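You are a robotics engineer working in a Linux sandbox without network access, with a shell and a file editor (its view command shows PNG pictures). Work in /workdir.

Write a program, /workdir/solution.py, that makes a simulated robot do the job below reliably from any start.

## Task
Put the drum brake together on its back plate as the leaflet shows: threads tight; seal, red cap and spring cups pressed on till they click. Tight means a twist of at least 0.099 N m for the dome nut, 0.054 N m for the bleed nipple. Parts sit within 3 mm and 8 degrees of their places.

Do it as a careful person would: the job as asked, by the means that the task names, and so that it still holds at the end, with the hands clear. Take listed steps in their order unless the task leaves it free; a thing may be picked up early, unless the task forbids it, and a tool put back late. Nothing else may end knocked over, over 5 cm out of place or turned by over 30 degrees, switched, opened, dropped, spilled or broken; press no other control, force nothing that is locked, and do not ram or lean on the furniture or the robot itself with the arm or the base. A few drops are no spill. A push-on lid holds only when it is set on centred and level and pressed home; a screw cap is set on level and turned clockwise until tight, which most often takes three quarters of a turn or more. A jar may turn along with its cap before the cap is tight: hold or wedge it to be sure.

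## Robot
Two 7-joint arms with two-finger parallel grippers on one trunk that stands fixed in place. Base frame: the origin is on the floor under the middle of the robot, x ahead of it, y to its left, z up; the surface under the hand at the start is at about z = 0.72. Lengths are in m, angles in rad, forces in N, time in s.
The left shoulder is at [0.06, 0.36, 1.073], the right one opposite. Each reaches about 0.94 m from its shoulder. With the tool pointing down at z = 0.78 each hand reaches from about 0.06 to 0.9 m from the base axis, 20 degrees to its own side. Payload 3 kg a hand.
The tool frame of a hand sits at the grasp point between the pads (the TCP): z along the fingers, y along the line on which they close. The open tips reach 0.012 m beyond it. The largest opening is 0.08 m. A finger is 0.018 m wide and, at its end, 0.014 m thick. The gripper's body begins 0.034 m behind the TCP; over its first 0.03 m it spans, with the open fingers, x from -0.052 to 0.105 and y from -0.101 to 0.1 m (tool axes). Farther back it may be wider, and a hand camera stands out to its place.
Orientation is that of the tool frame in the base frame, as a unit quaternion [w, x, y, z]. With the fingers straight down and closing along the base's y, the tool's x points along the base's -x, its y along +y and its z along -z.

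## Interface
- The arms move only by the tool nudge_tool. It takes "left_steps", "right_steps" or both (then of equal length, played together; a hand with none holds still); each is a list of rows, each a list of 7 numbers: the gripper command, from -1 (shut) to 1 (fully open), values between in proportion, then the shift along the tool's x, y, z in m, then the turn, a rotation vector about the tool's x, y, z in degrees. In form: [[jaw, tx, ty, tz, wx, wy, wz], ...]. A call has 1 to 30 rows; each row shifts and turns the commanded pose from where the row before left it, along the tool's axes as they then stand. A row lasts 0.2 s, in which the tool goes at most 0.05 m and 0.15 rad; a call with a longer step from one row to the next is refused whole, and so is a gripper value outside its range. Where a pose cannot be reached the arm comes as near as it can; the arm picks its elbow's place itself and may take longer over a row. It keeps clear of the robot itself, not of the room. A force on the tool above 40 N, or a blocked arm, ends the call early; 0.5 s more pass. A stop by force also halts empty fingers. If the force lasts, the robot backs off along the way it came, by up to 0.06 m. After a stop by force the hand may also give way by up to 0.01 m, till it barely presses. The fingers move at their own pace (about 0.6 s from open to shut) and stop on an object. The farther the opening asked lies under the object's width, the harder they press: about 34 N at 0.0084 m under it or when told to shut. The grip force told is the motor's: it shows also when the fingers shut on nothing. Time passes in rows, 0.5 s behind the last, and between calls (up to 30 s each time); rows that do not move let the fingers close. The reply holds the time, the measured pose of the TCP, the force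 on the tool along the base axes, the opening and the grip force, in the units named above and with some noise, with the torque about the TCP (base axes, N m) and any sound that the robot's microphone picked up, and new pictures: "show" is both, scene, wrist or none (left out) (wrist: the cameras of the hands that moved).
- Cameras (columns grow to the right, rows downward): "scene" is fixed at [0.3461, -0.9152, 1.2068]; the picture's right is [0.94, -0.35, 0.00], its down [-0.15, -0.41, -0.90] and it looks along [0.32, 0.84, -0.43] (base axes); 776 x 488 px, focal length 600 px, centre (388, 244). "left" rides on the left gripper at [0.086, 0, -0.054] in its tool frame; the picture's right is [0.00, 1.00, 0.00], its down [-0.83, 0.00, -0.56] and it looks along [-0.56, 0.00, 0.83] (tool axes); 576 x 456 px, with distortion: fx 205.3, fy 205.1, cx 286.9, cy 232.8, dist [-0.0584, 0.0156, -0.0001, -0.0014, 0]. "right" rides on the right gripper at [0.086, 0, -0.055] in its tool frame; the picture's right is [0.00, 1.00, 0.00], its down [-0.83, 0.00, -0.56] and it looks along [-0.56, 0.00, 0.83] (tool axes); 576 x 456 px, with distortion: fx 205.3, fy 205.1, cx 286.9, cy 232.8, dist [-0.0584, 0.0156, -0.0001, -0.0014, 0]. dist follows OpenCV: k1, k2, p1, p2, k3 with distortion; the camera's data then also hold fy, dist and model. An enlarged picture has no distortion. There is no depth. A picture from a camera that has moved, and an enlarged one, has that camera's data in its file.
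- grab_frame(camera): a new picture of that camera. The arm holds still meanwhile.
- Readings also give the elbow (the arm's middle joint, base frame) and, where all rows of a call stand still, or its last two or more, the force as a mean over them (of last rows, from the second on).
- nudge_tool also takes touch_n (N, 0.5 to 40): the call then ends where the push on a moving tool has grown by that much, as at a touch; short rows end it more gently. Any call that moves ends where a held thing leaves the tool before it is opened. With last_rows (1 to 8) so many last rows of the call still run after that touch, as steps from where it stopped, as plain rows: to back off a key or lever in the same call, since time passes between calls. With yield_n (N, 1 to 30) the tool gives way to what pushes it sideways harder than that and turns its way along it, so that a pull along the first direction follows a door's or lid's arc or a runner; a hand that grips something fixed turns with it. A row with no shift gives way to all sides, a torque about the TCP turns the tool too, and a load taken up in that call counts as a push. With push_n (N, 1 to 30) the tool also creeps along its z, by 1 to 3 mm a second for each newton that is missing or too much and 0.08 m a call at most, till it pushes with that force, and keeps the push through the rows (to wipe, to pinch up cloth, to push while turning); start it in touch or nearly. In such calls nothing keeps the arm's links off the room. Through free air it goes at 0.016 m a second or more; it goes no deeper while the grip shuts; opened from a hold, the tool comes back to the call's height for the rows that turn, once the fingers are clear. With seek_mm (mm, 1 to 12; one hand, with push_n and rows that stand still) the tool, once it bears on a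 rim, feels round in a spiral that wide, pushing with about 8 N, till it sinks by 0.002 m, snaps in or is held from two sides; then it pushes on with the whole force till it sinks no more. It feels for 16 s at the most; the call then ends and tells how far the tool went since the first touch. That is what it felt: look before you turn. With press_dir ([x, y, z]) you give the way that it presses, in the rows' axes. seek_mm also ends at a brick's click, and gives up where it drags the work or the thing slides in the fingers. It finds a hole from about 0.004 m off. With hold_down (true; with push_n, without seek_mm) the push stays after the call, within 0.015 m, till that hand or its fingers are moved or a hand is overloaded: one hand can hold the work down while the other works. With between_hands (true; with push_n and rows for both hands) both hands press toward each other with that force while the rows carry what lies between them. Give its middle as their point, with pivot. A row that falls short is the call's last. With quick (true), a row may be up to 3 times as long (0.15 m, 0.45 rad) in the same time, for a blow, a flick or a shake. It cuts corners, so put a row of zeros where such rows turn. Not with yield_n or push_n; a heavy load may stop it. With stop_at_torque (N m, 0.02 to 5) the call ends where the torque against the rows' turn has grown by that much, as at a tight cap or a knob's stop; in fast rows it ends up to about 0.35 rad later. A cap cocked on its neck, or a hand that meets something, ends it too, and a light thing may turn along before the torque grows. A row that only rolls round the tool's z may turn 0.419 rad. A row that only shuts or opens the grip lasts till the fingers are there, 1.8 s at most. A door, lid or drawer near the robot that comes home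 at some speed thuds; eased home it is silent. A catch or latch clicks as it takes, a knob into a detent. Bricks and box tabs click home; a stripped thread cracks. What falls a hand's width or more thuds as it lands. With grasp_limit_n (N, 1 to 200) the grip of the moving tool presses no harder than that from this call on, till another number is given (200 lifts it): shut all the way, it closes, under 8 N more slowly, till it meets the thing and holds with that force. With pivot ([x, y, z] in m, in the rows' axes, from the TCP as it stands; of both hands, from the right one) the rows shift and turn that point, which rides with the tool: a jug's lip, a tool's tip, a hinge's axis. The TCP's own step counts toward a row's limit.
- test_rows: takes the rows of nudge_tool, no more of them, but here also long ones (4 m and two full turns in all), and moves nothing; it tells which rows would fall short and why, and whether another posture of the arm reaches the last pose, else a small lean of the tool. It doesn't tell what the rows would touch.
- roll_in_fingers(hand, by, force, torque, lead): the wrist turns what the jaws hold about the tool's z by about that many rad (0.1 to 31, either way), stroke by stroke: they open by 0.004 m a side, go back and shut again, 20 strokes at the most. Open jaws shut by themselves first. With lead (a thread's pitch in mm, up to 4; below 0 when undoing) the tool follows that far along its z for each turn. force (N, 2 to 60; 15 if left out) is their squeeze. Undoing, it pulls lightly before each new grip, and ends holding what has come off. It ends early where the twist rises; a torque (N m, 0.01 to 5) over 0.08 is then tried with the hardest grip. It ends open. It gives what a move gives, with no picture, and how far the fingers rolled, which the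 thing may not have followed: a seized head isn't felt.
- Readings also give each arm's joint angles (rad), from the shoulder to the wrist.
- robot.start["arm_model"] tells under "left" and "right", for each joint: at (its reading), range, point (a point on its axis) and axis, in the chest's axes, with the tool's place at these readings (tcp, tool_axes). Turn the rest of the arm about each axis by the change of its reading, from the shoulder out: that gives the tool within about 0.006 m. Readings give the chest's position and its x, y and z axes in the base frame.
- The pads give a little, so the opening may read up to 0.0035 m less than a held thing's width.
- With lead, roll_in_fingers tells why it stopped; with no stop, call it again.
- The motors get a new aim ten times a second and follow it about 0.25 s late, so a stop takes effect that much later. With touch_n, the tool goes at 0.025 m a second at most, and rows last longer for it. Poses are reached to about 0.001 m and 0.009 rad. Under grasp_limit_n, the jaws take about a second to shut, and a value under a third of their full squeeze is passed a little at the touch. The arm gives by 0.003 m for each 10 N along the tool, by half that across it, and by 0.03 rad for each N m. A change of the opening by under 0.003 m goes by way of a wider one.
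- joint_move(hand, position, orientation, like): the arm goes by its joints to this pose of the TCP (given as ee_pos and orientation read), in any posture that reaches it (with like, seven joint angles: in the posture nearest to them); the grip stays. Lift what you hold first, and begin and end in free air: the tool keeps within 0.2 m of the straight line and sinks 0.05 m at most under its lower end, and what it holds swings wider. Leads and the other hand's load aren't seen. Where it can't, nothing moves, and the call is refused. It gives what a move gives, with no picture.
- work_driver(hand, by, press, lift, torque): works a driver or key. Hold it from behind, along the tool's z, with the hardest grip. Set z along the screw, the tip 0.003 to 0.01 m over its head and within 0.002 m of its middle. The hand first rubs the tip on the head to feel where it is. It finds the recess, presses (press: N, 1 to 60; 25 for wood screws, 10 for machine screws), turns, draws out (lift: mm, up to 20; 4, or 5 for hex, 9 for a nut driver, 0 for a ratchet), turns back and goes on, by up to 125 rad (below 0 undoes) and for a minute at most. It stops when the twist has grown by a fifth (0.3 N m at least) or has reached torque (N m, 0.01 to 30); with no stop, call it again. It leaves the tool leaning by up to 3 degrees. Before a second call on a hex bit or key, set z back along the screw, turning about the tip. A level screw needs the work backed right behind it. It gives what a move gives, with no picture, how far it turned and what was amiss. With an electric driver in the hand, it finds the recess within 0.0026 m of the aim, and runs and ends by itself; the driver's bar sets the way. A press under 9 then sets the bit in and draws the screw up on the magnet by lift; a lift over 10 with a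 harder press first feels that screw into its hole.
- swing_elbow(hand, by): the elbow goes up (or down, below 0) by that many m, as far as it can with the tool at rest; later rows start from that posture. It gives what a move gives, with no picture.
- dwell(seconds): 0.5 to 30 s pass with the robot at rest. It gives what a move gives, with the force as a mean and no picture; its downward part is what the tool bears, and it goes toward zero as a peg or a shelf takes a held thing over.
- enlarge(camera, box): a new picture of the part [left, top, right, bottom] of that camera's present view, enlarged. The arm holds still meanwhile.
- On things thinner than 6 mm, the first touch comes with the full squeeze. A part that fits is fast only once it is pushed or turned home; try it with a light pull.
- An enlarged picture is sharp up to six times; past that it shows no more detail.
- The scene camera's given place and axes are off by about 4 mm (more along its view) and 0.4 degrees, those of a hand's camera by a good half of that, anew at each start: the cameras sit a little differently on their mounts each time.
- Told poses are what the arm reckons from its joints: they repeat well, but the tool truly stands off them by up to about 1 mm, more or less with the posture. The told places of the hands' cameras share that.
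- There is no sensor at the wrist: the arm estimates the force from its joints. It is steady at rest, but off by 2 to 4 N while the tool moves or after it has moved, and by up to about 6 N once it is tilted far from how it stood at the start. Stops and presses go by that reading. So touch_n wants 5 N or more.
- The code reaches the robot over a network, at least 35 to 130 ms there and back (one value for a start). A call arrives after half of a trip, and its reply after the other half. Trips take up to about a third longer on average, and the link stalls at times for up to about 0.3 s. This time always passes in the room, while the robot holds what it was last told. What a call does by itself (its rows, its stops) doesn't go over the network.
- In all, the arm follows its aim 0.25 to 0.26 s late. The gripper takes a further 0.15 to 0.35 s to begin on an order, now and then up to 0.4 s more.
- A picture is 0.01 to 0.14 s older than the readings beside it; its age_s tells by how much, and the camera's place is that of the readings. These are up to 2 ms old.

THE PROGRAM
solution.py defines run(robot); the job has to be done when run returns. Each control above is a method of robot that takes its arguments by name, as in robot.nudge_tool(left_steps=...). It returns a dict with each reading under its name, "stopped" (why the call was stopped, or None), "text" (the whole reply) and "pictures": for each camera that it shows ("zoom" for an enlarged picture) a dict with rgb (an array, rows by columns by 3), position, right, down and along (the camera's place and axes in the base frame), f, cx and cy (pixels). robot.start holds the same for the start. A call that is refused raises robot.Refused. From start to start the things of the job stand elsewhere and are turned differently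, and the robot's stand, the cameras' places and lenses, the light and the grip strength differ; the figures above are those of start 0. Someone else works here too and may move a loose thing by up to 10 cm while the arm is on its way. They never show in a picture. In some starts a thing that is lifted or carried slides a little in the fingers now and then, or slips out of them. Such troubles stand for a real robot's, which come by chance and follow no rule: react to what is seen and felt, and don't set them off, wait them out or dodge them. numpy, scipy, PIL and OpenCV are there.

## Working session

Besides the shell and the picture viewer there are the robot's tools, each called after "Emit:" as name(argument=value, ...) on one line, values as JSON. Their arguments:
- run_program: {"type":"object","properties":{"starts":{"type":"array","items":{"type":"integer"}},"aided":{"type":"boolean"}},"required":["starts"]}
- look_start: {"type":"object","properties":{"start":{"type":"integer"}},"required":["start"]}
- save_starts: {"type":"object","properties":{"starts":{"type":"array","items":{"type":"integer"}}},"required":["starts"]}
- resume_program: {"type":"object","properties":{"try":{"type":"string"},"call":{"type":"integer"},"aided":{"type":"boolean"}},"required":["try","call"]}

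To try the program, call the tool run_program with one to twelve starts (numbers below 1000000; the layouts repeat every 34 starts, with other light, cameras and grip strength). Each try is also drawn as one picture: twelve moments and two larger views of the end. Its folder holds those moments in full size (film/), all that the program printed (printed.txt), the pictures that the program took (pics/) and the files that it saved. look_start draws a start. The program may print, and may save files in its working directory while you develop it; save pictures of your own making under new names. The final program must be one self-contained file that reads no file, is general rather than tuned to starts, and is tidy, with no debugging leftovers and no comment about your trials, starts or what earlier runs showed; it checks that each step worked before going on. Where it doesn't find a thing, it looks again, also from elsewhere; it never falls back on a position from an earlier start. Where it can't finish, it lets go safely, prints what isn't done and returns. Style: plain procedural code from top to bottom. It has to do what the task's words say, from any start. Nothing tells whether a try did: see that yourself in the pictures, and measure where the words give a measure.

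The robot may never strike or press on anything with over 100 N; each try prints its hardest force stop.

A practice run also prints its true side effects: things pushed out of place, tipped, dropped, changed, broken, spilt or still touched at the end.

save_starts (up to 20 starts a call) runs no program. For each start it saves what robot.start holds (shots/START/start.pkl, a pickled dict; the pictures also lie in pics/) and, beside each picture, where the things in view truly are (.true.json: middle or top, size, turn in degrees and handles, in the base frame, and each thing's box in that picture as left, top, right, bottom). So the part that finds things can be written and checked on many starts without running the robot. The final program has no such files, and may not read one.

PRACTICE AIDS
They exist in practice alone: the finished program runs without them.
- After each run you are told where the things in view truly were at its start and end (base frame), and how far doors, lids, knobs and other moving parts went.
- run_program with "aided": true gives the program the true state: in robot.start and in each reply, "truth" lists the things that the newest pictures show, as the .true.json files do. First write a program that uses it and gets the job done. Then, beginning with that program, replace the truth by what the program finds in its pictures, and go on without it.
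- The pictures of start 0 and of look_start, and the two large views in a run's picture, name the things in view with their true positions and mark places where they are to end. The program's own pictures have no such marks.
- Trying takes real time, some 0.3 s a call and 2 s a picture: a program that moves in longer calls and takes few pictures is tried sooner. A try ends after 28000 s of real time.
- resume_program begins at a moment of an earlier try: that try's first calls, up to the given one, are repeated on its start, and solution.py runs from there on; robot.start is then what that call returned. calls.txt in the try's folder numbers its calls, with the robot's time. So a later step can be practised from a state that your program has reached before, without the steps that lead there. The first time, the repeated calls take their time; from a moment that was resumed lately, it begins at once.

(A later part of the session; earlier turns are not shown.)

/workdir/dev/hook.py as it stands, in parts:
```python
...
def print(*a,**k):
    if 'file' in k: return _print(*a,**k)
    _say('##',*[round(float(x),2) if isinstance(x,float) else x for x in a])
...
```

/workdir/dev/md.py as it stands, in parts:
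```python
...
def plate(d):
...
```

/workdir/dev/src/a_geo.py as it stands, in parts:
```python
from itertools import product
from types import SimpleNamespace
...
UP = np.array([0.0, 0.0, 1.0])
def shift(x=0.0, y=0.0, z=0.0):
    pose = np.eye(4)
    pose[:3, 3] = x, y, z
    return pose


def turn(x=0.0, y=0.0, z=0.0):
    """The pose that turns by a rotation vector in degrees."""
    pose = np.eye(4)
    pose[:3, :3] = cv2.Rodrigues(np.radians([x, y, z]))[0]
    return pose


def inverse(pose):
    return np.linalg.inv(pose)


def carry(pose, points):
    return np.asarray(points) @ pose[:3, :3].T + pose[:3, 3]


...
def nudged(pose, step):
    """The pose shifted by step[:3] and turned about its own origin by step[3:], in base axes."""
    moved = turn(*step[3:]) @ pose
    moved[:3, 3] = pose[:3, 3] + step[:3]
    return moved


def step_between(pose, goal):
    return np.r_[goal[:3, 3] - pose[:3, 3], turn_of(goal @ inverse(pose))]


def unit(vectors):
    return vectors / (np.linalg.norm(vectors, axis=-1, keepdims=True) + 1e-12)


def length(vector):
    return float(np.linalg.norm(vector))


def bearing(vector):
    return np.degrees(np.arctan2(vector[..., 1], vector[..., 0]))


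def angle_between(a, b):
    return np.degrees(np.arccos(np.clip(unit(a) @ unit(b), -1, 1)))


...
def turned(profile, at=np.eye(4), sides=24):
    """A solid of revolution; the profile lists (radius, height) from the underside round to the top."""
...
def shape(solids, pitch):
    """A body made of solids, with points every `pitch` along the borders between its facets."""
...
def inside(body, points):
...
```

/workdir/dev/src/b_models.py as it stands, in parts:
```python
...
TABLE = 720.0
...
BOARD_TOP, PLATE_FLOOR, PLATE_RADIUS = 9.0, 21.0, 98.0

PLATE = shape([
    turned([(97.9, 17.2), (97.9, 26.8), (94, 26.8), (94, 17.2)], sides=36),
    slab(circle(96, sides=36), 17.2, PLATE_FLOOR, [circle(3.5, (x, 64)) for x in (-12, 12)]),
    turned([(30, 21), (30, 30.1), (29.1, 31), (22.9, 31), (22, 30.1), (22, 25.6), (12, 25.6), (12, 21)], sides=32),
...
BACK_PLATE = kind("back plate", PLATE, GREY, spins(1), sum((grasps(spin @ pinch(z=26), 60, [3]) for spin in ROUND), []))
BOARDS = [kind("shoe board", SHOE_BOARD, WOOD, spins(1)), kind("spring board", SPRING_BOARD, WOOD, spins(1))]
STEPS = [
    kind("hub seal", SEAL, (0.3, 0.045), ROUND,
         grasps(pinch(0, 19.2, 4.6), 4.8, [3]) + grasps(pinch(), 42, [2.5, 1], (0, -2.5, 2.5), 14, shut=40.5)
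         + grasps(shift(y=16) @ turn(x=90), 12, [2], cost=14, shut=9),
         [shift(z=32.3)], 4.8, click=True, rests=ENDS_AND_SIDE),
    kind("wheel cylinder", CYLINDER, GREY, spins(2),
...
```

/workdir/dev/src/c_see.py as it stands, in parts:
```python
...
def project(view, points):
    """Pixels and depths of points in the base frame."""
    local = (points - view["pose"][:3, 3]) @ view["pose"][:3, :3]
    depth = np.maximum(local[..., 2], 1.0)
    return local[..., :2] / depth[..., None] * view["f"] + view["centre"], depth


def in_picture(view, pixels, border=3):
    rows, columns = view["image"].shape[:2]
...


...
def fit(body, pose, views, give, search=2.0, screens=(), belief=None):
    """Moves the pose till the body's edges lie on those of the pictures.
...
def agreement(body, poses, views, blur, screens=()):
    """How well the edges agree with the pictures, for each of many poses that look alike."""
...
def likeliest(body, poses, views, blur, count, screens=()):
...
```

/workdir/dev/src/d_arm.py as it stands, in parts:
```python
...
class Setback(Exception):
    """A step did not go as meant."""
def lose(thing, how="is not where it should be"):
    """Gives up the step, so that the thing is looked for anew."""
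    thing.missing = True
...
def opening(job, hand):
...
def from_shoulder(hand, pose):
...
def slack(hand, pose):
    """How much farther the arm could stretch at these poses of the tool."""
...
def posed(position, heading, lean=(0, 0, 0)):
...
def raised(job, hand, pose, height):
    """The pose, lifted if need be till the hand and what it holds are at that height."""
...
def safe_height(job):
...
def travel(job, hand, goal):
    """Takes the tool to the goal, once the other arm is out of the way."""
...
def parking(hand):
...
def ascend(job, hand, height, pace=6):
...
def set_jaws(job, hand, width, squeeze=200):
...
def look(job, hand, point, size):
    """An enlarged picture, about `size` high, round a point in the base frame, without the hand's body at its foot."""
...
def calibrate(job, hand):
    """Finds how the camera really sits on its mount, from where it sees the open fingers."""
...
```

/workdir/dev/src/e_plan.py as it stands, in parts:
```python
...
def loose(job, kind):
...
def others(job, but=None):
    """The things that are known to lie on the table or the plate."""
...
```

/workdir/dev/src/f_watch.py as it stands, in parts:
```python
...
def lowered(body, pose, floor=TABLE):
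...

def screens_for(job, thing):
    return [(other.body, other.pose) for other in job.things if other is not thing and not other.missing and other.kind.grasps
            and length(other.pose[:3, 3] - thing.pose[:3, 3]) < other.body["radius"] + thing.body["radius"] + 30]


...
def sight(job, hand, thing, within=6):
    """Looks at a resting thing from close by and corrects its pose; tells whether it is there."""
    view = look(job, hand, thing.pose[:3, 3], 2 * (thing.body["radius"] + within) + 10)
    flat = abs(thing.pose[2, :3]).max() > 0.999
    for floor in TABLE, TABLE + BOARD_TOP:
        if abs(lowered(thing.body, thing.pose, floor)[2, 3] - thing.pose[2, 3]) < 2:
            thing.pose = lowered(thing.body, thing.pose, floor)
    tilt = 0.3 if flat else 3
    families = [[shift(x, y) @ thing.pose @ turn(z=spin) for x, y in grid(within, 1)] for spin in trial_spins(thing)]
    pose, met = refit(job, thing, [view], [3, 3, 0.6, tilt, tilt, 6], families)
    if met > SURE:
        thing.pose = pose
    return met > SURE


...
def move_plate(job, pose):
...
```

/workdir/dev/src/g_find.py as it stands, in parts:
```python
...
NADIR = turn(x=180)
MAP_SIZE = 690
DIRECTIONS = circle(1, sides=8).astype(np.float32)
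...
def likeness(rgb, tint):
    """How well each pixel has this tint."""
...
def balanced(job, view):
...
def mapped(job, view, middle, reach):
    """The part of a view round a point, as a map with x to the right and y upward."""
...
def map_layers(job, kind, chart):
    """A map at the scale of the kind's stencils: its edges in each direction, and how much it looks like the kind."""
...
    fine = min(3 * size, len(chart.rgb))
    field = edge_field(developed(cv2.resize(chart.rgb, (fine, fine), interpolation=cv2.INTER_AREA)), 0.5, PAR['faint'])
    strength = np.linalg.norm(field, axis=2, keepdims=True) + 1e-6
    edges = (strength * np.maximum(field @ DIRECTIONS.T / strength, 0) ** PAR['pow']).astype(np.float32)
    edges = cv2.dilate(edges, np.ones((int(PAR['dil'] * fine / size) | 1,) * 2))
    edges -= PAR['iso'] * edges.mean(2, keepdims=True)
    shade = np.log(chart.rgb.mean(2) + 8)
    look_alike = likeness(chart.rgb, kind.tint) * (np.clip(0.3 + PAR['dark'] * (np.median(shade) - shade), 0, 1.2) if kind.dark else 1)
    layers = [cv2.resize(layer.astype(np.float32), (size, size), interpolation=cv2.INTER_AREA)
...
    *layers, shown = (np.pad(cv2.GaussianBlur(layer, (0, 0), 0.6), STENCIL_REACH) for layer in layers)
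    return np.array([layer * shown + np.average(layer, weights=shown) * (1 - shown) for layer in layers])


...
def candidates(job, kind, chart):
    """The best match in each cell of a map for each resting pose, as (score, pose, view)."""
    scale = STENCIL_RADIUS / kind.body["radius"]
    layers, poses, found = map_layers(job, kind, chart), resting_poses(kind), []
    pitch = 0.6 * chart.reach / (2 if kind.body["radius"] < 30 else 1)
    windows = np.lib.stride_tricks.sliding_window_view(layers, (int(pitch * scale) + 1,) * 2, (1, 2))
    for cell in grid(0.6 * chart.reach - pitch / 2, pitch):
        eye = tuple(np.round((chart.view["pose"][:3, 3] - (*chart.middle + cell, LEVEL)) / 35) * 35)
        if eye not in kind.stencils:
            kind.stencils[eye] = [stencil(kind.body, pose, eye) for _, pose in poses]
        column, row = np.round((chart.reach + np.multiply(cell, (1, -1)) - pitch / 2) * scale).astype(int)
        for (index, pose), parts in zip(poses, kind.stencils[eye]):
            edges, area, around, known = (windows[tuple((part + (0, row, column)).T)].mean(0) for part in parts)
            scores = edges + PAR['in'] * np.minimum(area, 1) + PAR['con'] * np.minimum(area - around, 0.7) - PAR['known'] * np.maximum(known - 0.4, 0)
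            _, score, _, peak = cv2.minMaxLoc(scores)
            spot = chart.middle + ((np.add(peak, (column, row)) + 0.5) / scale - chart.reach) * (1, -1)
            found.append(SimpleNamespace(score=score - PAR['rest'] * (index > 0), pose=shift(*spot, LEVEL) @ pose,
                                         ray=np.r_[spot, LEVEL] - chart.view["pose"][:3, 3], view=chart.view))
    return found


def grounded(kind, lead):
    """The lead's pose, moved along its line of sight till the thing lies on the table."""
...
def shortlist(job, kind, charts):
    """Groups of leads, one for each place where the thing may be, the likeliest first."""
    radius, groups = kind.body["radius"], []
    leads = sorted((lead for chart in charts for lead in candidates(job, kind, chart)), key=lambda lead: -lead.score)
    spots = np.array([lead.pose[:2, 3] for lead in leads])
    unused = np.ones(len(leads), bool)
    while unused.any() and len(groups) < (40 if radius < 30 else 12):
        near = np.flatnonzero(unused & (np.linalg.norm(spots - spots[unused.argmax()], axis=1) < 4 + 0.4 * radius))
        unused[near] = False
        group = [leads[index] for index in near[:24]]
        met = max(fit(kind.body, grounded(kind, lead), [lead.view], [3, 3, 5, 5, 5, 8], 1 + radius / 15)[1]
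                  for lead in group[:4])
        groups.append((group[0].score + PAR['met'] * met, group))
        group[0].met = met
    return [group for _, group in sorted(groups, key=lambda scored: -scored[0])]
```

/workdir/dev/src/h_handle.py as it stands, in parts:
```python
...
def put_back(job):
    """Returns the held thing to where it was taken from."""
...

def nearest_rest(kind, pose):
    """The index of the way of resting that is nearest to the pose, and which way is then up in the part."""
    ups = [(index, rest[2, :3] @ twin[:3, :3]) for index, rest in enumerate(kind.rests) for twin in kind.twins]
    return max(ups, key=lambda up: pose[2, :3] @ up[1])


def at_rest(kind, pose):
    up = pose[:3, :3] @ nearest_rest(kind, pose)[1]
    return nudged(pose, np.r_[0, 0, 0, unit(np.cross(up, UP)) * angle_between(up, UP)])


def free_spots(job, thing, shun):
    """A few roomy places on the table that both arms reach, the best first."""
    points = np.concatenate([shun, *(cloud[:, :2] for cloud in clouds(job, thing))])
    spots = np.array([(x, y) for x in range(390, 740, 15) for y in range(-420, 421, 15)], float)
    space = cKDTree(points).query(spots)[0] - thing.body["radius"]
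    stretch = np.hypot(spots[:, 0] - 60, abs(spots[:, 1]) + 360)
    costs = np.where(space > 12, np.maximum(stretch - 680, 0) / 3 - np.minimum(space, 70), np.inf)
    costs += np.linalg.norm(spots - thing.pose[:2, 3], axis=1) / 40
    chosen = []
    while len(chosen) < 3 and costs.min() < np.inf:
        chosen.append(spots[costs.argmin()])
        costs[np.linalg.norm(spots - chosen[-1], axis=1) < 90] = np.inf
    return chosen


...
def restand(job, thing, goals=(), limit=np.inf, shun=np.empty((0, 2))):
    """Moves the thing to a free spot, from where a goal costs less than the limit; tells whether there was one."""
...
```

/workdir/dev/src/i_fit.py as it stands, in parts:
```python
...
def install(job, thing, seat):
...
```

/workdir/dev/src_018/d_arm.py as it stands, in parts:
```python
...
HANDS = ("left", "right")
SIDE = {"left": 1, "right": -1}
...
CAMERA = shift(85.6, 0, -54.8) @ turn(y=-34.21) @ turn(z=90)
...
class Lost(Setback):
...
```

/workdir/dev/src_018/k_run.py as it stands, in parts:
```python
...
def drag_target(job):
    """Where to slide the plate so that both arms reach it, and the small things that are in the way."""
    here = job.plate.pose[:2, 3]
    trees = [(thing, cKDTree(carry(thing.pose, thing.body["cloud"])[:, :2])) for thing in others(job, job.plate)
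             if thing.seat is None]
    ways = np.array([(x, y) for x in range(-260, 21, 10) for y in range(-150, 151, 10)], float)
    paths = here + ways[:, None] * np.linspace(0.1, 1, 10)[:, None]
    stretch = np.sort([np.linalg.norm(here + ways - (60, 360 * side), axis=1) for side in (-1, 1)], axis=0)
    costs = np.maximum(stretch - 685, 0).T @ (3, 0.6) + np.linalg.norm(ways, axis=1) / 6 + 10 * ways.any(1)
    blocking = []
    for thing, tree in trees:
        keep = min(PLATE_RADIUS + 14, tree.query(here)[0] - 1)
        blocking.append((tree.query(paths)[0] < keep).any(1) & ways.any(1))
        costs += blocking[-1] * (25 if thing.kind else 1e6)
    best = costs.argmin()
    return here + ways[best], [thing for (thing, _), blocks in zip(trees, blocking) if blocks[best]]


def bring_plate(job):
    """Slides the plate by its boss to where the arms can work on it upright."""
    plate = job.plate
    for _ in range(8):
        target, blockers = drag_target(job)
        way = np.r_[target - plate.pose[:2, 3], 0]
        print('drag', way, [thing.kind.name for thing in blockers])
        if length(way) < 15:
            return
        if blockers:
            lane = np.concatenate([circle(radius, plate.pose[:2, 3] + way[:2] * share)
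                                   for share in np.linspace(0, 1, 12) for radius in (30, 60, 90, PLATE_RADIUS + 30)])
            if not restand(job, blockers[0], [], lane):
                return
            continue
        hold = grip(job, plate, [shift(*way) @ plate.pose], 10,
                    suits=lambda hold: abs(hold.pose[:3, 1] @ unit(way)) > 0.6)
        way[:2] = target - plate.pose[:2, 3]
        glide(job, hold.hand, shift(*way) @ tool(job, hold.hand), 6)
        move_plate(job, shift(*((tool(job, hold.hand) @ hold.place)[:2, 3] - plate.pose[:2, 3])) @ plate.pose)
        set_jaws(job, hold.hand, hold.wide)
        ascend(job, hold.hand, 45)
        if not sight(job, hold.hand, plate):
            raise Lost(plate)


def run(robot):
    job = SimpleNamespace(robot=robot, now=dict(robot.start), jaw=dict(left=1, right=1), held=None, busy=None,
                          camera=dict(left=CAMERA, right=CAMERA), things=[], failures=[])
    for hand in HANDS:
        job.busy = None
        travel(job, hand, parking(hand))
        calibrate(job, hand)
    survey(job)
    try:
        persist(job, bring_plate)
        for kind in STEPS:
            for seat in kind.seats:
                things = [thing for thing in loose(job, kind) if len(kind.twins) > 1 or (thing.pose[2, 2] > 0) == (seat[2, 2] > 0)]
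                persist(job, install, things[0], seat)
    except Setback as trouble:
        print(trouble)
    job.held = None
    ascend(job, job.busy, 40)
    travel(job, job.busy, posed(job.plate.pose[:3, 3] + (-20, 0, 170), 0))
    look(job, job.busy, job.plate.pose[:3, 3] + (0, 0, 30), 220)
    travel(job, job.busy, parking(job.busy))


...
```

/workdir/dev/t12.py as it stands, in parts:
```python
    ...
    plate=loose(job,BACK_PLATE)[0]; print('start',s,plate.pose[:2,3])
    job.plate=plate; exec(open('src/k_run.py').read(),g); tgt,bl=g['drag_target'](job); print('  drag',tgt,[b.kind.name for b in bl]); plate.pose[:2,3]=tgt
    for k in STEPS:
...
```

```bash
cd /workdir/dev; python3 - <<'EOF'
s=open('src/b_models.py').read()
s=s.replace('''PLATE = shape([
''','''PLATE = shape([
    turned([(20, 0), (20, 17.2)], sides=8),
''')
s+='''

# The order in which things are looked for: the large and plain ones first, as they explain away false leads.
SEARCH_ORDER = [BACK_PLATE, *BOARDS[::-1], *(STEPS[index] for index in (4, 5, 7, 1, 0, 8, 3, 9, 6, 2))]
'''
open('src/b_models.py','w').write(s)

s=open('src/f_watch.py').read()
s=s.replace('''def screens_for(''','''def nearest_rest(kind, pose):
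    """The index of the way of resting that is nearest to the pose, and which way is then up in the part."""
    ups = [(index, rest[2, :3] @ twin[:3, :3]) for index, rest in enumerate(kind.rests) for twin in kind.twins]
    return max(ups, key=lambda up: pose[2, :3] @ up[1])


def at_rest(kind, pose):
    up = pose[:3, :3] @ nearest_rest(kind, pose)[1]
    return nudged(pose, np.r_[0, 0, 0, unit(np.cross(up, UP)) * angle_between(up, UP)])


def settled(kind, pose):
    """The pose, set right on the table or on a board if it is as good as resting there."""
    if np.radians(length(step_between(pose, at_rest(kind, pose))[3:])) * kind.body["radius"] < 1:
        pose = at_rest(kind, pose)
    floors = [lowered(kind.body, pose, floor) for floor in (TABLE, TABLE + BOARD_TOP)]
    return next((resting for resting in floors if abs(resting[2, 3] - pose[2, 3]) < 2), pose)


def screens_for(''')
s=s.replace('''    flat = abs(thing.pose[2, :3]).max() > 0.999
    for floor in TABLE, TABLE + BOARD_TOP:
        if abs(lowered(thing.body, thing.pose, floor)[2, 3] - thing.pose[2, 3]) < 2:
            thing.pose = lowered(thing.body, thing.pose, floor)
    tilt = 0.3 if flat else 3
''','''    thing.pose = settled(thing.kind, thing.pose)
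    tilt = 0.3 if abs(thing.pose[2, :3]).max() > 0.9999 else 3
''')
open('src/f_watch.py','w').write(s)
s=open('src/h_handle.py').read()
i=s.index('def nearest_rest'); j=s.index('def free_spots')
open('src/h_handle.py','w').write(s[:i]+s[j:])

s=open('src/g_find.py').read()
import re
s=re.sub(r"PAR=\{.*\}\n","",s)
for k,v in dict(faint=0.4,pow=2,dil=2,iso=0.5,dark=0.7,con=0.25,rest=0.04,known=0.7).items(): s=s.replace(f"PAR['{k}']",str(v))
s=s.replace("PAR['in']","0.2").replace("PAR['met'] * ","").replace("        group[0].met = met\n","")
s=s.replace('''    look_alike = likeness(chart.rgb, kind.tint) * (np.clip(0.3 + 0.7 * (np.median(shade) - shade), 0, 1.2) if kind.dark else 1)
''','''    look_alike = likeness(chart.rgb, kind.tint)
    if kind.dark:
        look_alike *= np.clip(0.3 + 0.7 * (np.median(shade) - shade), 0, 1.2)
''')
s=s.replace('''            scores = edges + 0.2 * np.minimum(area, 1) + 0.25 * np.minimum(area - around, 0.7) - 0.7 * np.maximum(known - 0.4, 0)
            _, score, _, peak = cv2.minMaxLoc(scores)
''','''            colour = 0.2 * np.minimum(area, 1) + 0.25 * np.minimum(area - around, 0.7)
            _, score, _, peak = cv2.minMaxLoc(edges + colour - 0.7 * np.maximum(known - 0.4, 0))
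''')
s=s.replace('''MAP_SIZE = 690''','''OVERVIEWS = [(640, 330), (640, -300), (640, 0)]
TILES = [(x, y) for row, y in enumerate((0, -210, -420, 220, 440)) for x in (430, 620, 810)[::(-1) ** row]]
CERTAIN, LIKELY = 0.56, 0.45
MAP_SIZE = 690''')
s+='''

def view_of(job, hand, point, height, back, heading, size):
    """Looks down on a point from that high and that far back, tipped toward the robot as far as the reach needs."""
    outward = turn(z=bearing(from_shoulder(hand, shift(*point))))
    upright = turn(z=heading) @ posed((-back, 0, height), 0)
    poses = [shift(*point) @ outward @ turn(y=-tip) @ inverse(outward) @ upright for tip in range(0, 50, 5)]
    pose = next((pose for pose in poses if slack(hand, pose) > 12), poses[-1])
    travel(job, hand, raised(job, hand, pose, safe_height(job)))
    return look(job, hand, np.array(point, float), size)


def scan(job, spots, swing, wide):
    """Maps of the table round these spots; wide ones are for the plate and the boards."""
    height, back, size, reach = (430, 165, 540, 380) if wide else (245, 74, 280, 230)
    charts = []
    for spot in spots:
        hand = "left" if spot[1] > 0 else "right"
        view = view_of(job, hand, (*spot, TABLE), height, back, -swing * SIDE[hand], size)
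        colour = np.median(view["rgb"], (0, 1))
        job.white.setdefault(hand, colour / colour.mean())
        charts.append(mapped(job, view, spot, reach))
    return charts


def scattered(poses, count, reach, tilt, rise=(0, 0, 0)):
    """Poses strewn round the given ones, and up to `rise` away from them."""
    dice = np.random.default_rng(count)
    tries = np.array(poses)[np.arange(count) % len(poses)]
    tries[:, :3, :3] = Rotation.from_rotvec(np.radians(dice.normal(0, tilt, (count, 3)))).as_matrix() @ tries[:, :3, :3]
    tries[:, :3, 3] += dice.normal(0, reach, (count, 3)) + dice.random((count, 1)) ** 2 * rise
    tries[count // 2] = poses[0]
    return tries


def best_fit(job, thing, starts, rise, views):
    """Searches round the starting poses from coarse to fine; returns the best pose and the share of its edges met."""
    body, flat = thing.body, not thing.kind.seats
    blur = 0.7 + body["radius"] / 25
    reach, tilt = np.array([2, 2, 0 if flat else 1]) * blur, np.array([0, 0, 5] if flat else [7, 7, 5])
    swarms = []
    for start in starts:
        tries = scattered([start], 700, reach, tilt, rise)
        scores = agreement(body, tries, views, blur)
        swarms.append((scores.max(), tries[np.argsort(-scores)[:12]]))
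    fits = []
    for _, swarm in sorted(swarms, key=lambda scored: -scored[0])[:8]:
        for share in 0.6, 0.35, 0.2:
            swarm = likeliest(body, scattered(swarm, 400, reach * share, tilt * share), views, blur * share, 10)
        thing.pose = swarm[0]
        give = [3, 3, 1, 0.3, 0.3, 5] if flat else [3, 3, 3, 8, 8, 8]
        fits.append(fit(body, swarm[0], views, give, 0.5 + blur / 2, screens_for(job, thing)))
    return max(fits, key=lambda found: found[1])


def has_room(job, thing, pose):
    """Whether the thing could lie like that, above the table and outside everything else."""
    core = carry(pose, 0.8 * thing.body["cloud"])
    for other in others(job, thing):
        if other.kind is thing.kind and length(other.pose[:3, 3] - pose[:3, 3]) < 10:
            return False
        if inside(other.body, carry(inverse(other.pose), core)).mean() > 0.3:
            return False
    return core[:, 2].min() > TABLE - 2


def tint_share(job, thing, pose, view):
    pixels = project(view, carry(pose, 0.85 * thing.body["cloud"]))[0]
    column, row = np.round(pixels[in_picture(view, pixels)]).astype(int).T
    return likeness(balanced(job, view), thing.kind.tint)[row, column].sum() / (len(row) + 1)


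def examine(job, thing, starts, rise, swing):
    """Looks at a place closely from two sides; returns how surely the thing is there, and its pose."""
    radius, point = thing.body["radius"], starts[0][:3, 3] + rise / 3
    hand = min(HANDS, key=lambda hand: max(length(from_shoulder(hand, shift(*point))[:2]), 700) - 20 * (hand == job.busy))
    outward = bearing(from_shoulder(hand, shift(*point))) - swing * SIDE[hand]
    set_jaws(job, hand, 80)
    views = [view_of(job, hand, point, 65 + radius, 0, outward + side, 2 * radius + 55) for side in (-40, 40)]
    pose, met = best_fit(job, thing, starts, rise, views)
    tint = np.mean([tint_share(job, thing, pose, view) for view in views])
    return has_room(job, thing, pose) * (met - max(0.45 - tint, 0)), pose


def sightings(job, thing, charts):
    """Examines ever more places: where the thing last was or what the maps show, then in new maps from other sides."""
    wide = not thing.kind.seats
    everywhere = OVERVIEWS if wide else TILES
    passes = [([], 0)]
    if not charts:
        spot = thing.pose[:2, 3].copy()
        yield examine(job, thing, [thing.pose], np.zeros(3), 0)
        passes = [([spot], 0), ([spot], 60), (everywhere, 0)]
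    for number, (spots, swing) in enumerate([*passes, (everywhere, 50), (everywhere, -30)]):
        charts += scan(job, spots, swing, wide)
        for group in shortlist(job, thing.kind, charts)[:3 + 2 * number]:
            rise = group[0].ray / group[0].ray[2] * (0 if wide else 45)
            yield examine(job, thing, [grounded(thing.kind, lead) for lead in group], rise, swing)


def find(job, thing, charts):
    surest, pose = LIKELY, None
    for sureness, place in sightings(job, thing, charts):
        if sureness > surest:
            surest, pose = sureness, place
        if surest > CERTAIN:
            break
    if pose is None:
        raise Setback(f"the {thing.kind.name} is nowhere to be seen")
    thing.pose, thing.missing = settled(thing.kind, pose), False
    if thing is job.plate:
        move_plate(job, thing.pose)


def survey(job):
    """Finds everything that has not been found yet."""
    overviews, tiles = scan(job, OVERVIEWS, 0, True), scan(job, TILES, 0, False)
    for thing in job.things:
        if thing.missing:
            find(job, thing, tiles if thing.kind.seats else overviews)
'''
open('src/g_find.py','w').write(s)

s=open('src/k_run.py').read()
i=s.index('def run(robot)')
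s=s[:i]
s=s.replace("(25 if thing.kind else 1e6)","(25 if thing.kind.seats else 1e6)").replace("        print('drag', way, [thing.kind.name for thing in blockers])\n","")
s=s.replace("restand(job, blockers[0], [], lane)","restand(job, blockers[0], shun=lane)")
s=s.replace('''@ plate.pose], 10,
                    suits=lambda hold: abs(hold.pose[:3, 1] @ unit(way)) > 0.6)''','''@ plate.pose], spare=10,
                    suits=lambda pose: abs(pose[:3, 1] @ unit(way)) > 0.6)''').replace("raise Lost(plate)","lose(plate)")
s+='''def get_ready(job):
    for hand in HANDS:
        job.busy = None
        for heading in 0, 40, -40:
            travel(job, hand, parking(hand) @ turn(z=heading))
            if calibrate(job, hand):
                break


def fit_part(job, kind, seat):
    """Fits the loose part of this kind that is nearest to the seat and, where that matters, lies the right way up."""
    goal = job.plate.pose @ seat
    things = [thing for thing in loose(job, kind) if len(kind.twins) > 1 or thing.pose[2, 2] * seat[2, 2] > 0]
    if not things:
        raise Setback(f"no {kind.name} lies the right way up")
    install(job, min(things, key=lambda thing: length(thing.pose[:3, 3] - goal[:3, 3])), seat)


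def free_hand(job):
    """Puts back what the hand holds, lets go and draws the hand up."""
    if job.held:
        put_back(job)
    else:
        set_jaws(job, job.busy, opening(job, job.busy) + 6)
    ascend(job, job.busy, 40)


def recover(job):
    """After a setback: frees the hand and finds again what may have moved."""
    attempt, job.attempt = job.attempt, None
    if attempt and not any(thing.missing for thing in job.things):
        job.failures.append(attempt)
        attempt.thing.missing = True
    free_hand(job)
    for thing in job.things:
        if thing.missing and thing.pose is not None:
            find(job, thing, [])


def persist(job, step, tries):
    """Does a step, recovering from setbacks; tells whether it got done."""
    job.attempt, job.clicked = None, False
    for attempt in range(tries):
        try:
            if attempt:
                recover(job)
            step(job)
            return True
        except Setback as setback:
            print(f"Setback: {setback}.")
    return False


def retire(job):
    if job.held or job.attempt:
        free_hand(job)
    travel(job, job.busy, parking(job.busy))


def run(robot):
    things = [SimpleNamespace(kind=kind, body=kind.body, pose=None, seat=None, missing=True)
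              for kind in SEARCH_ORDER for _ in kind.seats or [None]]
    job = SimpleNamespace(robot=robot, now=dict(robot.start), jaw=dict(left=1, right=1), busy=None, held=None,
                          camera=dict(left=CAMERA, right=CAMERA), white={}, things=things, plate=things[0], failures=[])
    to_fit = [(kind, seat) for kind in STEPS for seat in kind.seats]
    if persist(job, get_ready, 2) and persist(job, survey, 2):
        persist(job, bring_plate, 6)
        while to_fit and persist(job, partial(fit_part, kind=to_fit[0][0], seat=to_fit[0][1]), 7):
            to_fit.pop(0)
    persist(job, retire, 2)
    print("Not done: " + ", ".join(kind.name for kind, _ in to_fit) + "." if to_fit else "The brake is put together.")
'''
open('src/k_run.py','w').write(s)
s=open('src/a_geo.py').read()
s=s.replace('from itertools','from functools import partial\nfrom itertools')
open('src/a_geo.py','w').write(s)
EOF
sed -n '/^def map_layers/,/^def resting_poses/p' src/g_find.py
```

```text
def map_layers(job, kind, chart):
    """A map at the scale of the kind's stencils: its edges in each direction, and how much it looks like the kind."""
    size = int(round(2 * chart.reach * STENCIL_RADIUS / kind.body["radius"]))
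    fine = min(3 * size, len(chart.rgb))
    field = edge_field(developed(cv2.resize(chart.rgb, (fine, fine), interpolation=cv2.INTER_AREA)), 0.5, 0.4)
    strength = np.linalg.norm(field, axis=2, keepdims=True) + 1e-6
    edges = (strength * np.maximum(field @ DIRECTIONS.T / strength, 0) ** 2).astype(np.float32)
    edges = cv2.dilate(edges, np.ones((int(2 * fine / size) | 1,) * 2))
    edges -= 0.5 * edges.mean(2, keepdims=True)
    shade = np.log(chart.rgb.mean(2) + 8)
    look_alike = likeness(chart.rgb, kind.tint)
    if kind.dark:
        look_alike *= np.clip(0.3 + 0.7 * (np.median(shade) - shade), 0, 1.2)
    layers = [cv2.resize(layer.astype(np.float32), (size, size), interpolation=cv2.INTER_AREA)
              for layer in (*edges.transpose(2, 0, 1), look_alike, taken(job, kind, chart), chart.shown)]
    *layers, shown = (np.pad(cv2.GaussianBlur(layer, (0, 0), 0.6), STENCIL_REACH) for layer in layers)
    return np.array([layer * shown + np.average(layer, weights=shown) * (1 - shown) for layer in layers])


def resting_poses(kind):
```

```bash
cd /workdir; ls; ls dev dev/src; wc -l dev/src/*; cat dev/build.py
```

```text
dev
pics
runs
shots
solution.py
start0
dev:
D.pkl
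F.pkl
__pycache__
aided.py
build.py
dl.py
dv.py
exp.py
hook.py
kin.py
m.png
m2.png
m3.png
md.py
mont.py
mounts.pkl
p2.sh
pl.py
res.py
scenes0.png
scenes12.png
scenes16.png
scenes4.png
scenes8.png
sh.py
src
src_018
t1.py
t10.py
t11.py
t12.py
t13.py
t14.py
t15.py
t16.py
t17.py
t18.py
t19.py
t2.py
t20.py
t21.py
t22.py
t23.py
t3.py
t4.py
t5.py
t6.py
t7.py
t8.py
t9.py
tr.py

dev/src:
a_geo.py
b_models.py
c_see.py
d_arm.py
e_plan.py
f_watch.py
g_find.py
h_handle.py
i_fit.py
k_run.py
  173 dev/src/a_geo.py
  161 dev/src/b_models.py
  147 dev/src/c_see.py
  234 dev/src/d_arm.py
  116 dev/src/e_plan.py
  157 dev/src/f_watch.py
  256 dev/src/g_find.py
  162 dev/src/h_handle.py
  153 dev/src/i_fit.py
  118 dev/src/k_run.py
 1677 total
import sys,glob
s=''.join(open(f).read() for f in sorted(glob.glob('/workdir/dev/src/*.py')))
for x in sys.argv[1:]: s+=open(f'/workdir/dev/{x}.py').read()
open('/workdir/solution.py','w').write(s); compile(s,'solution','exec'); print(len(s.split('\n')),'lines')
```

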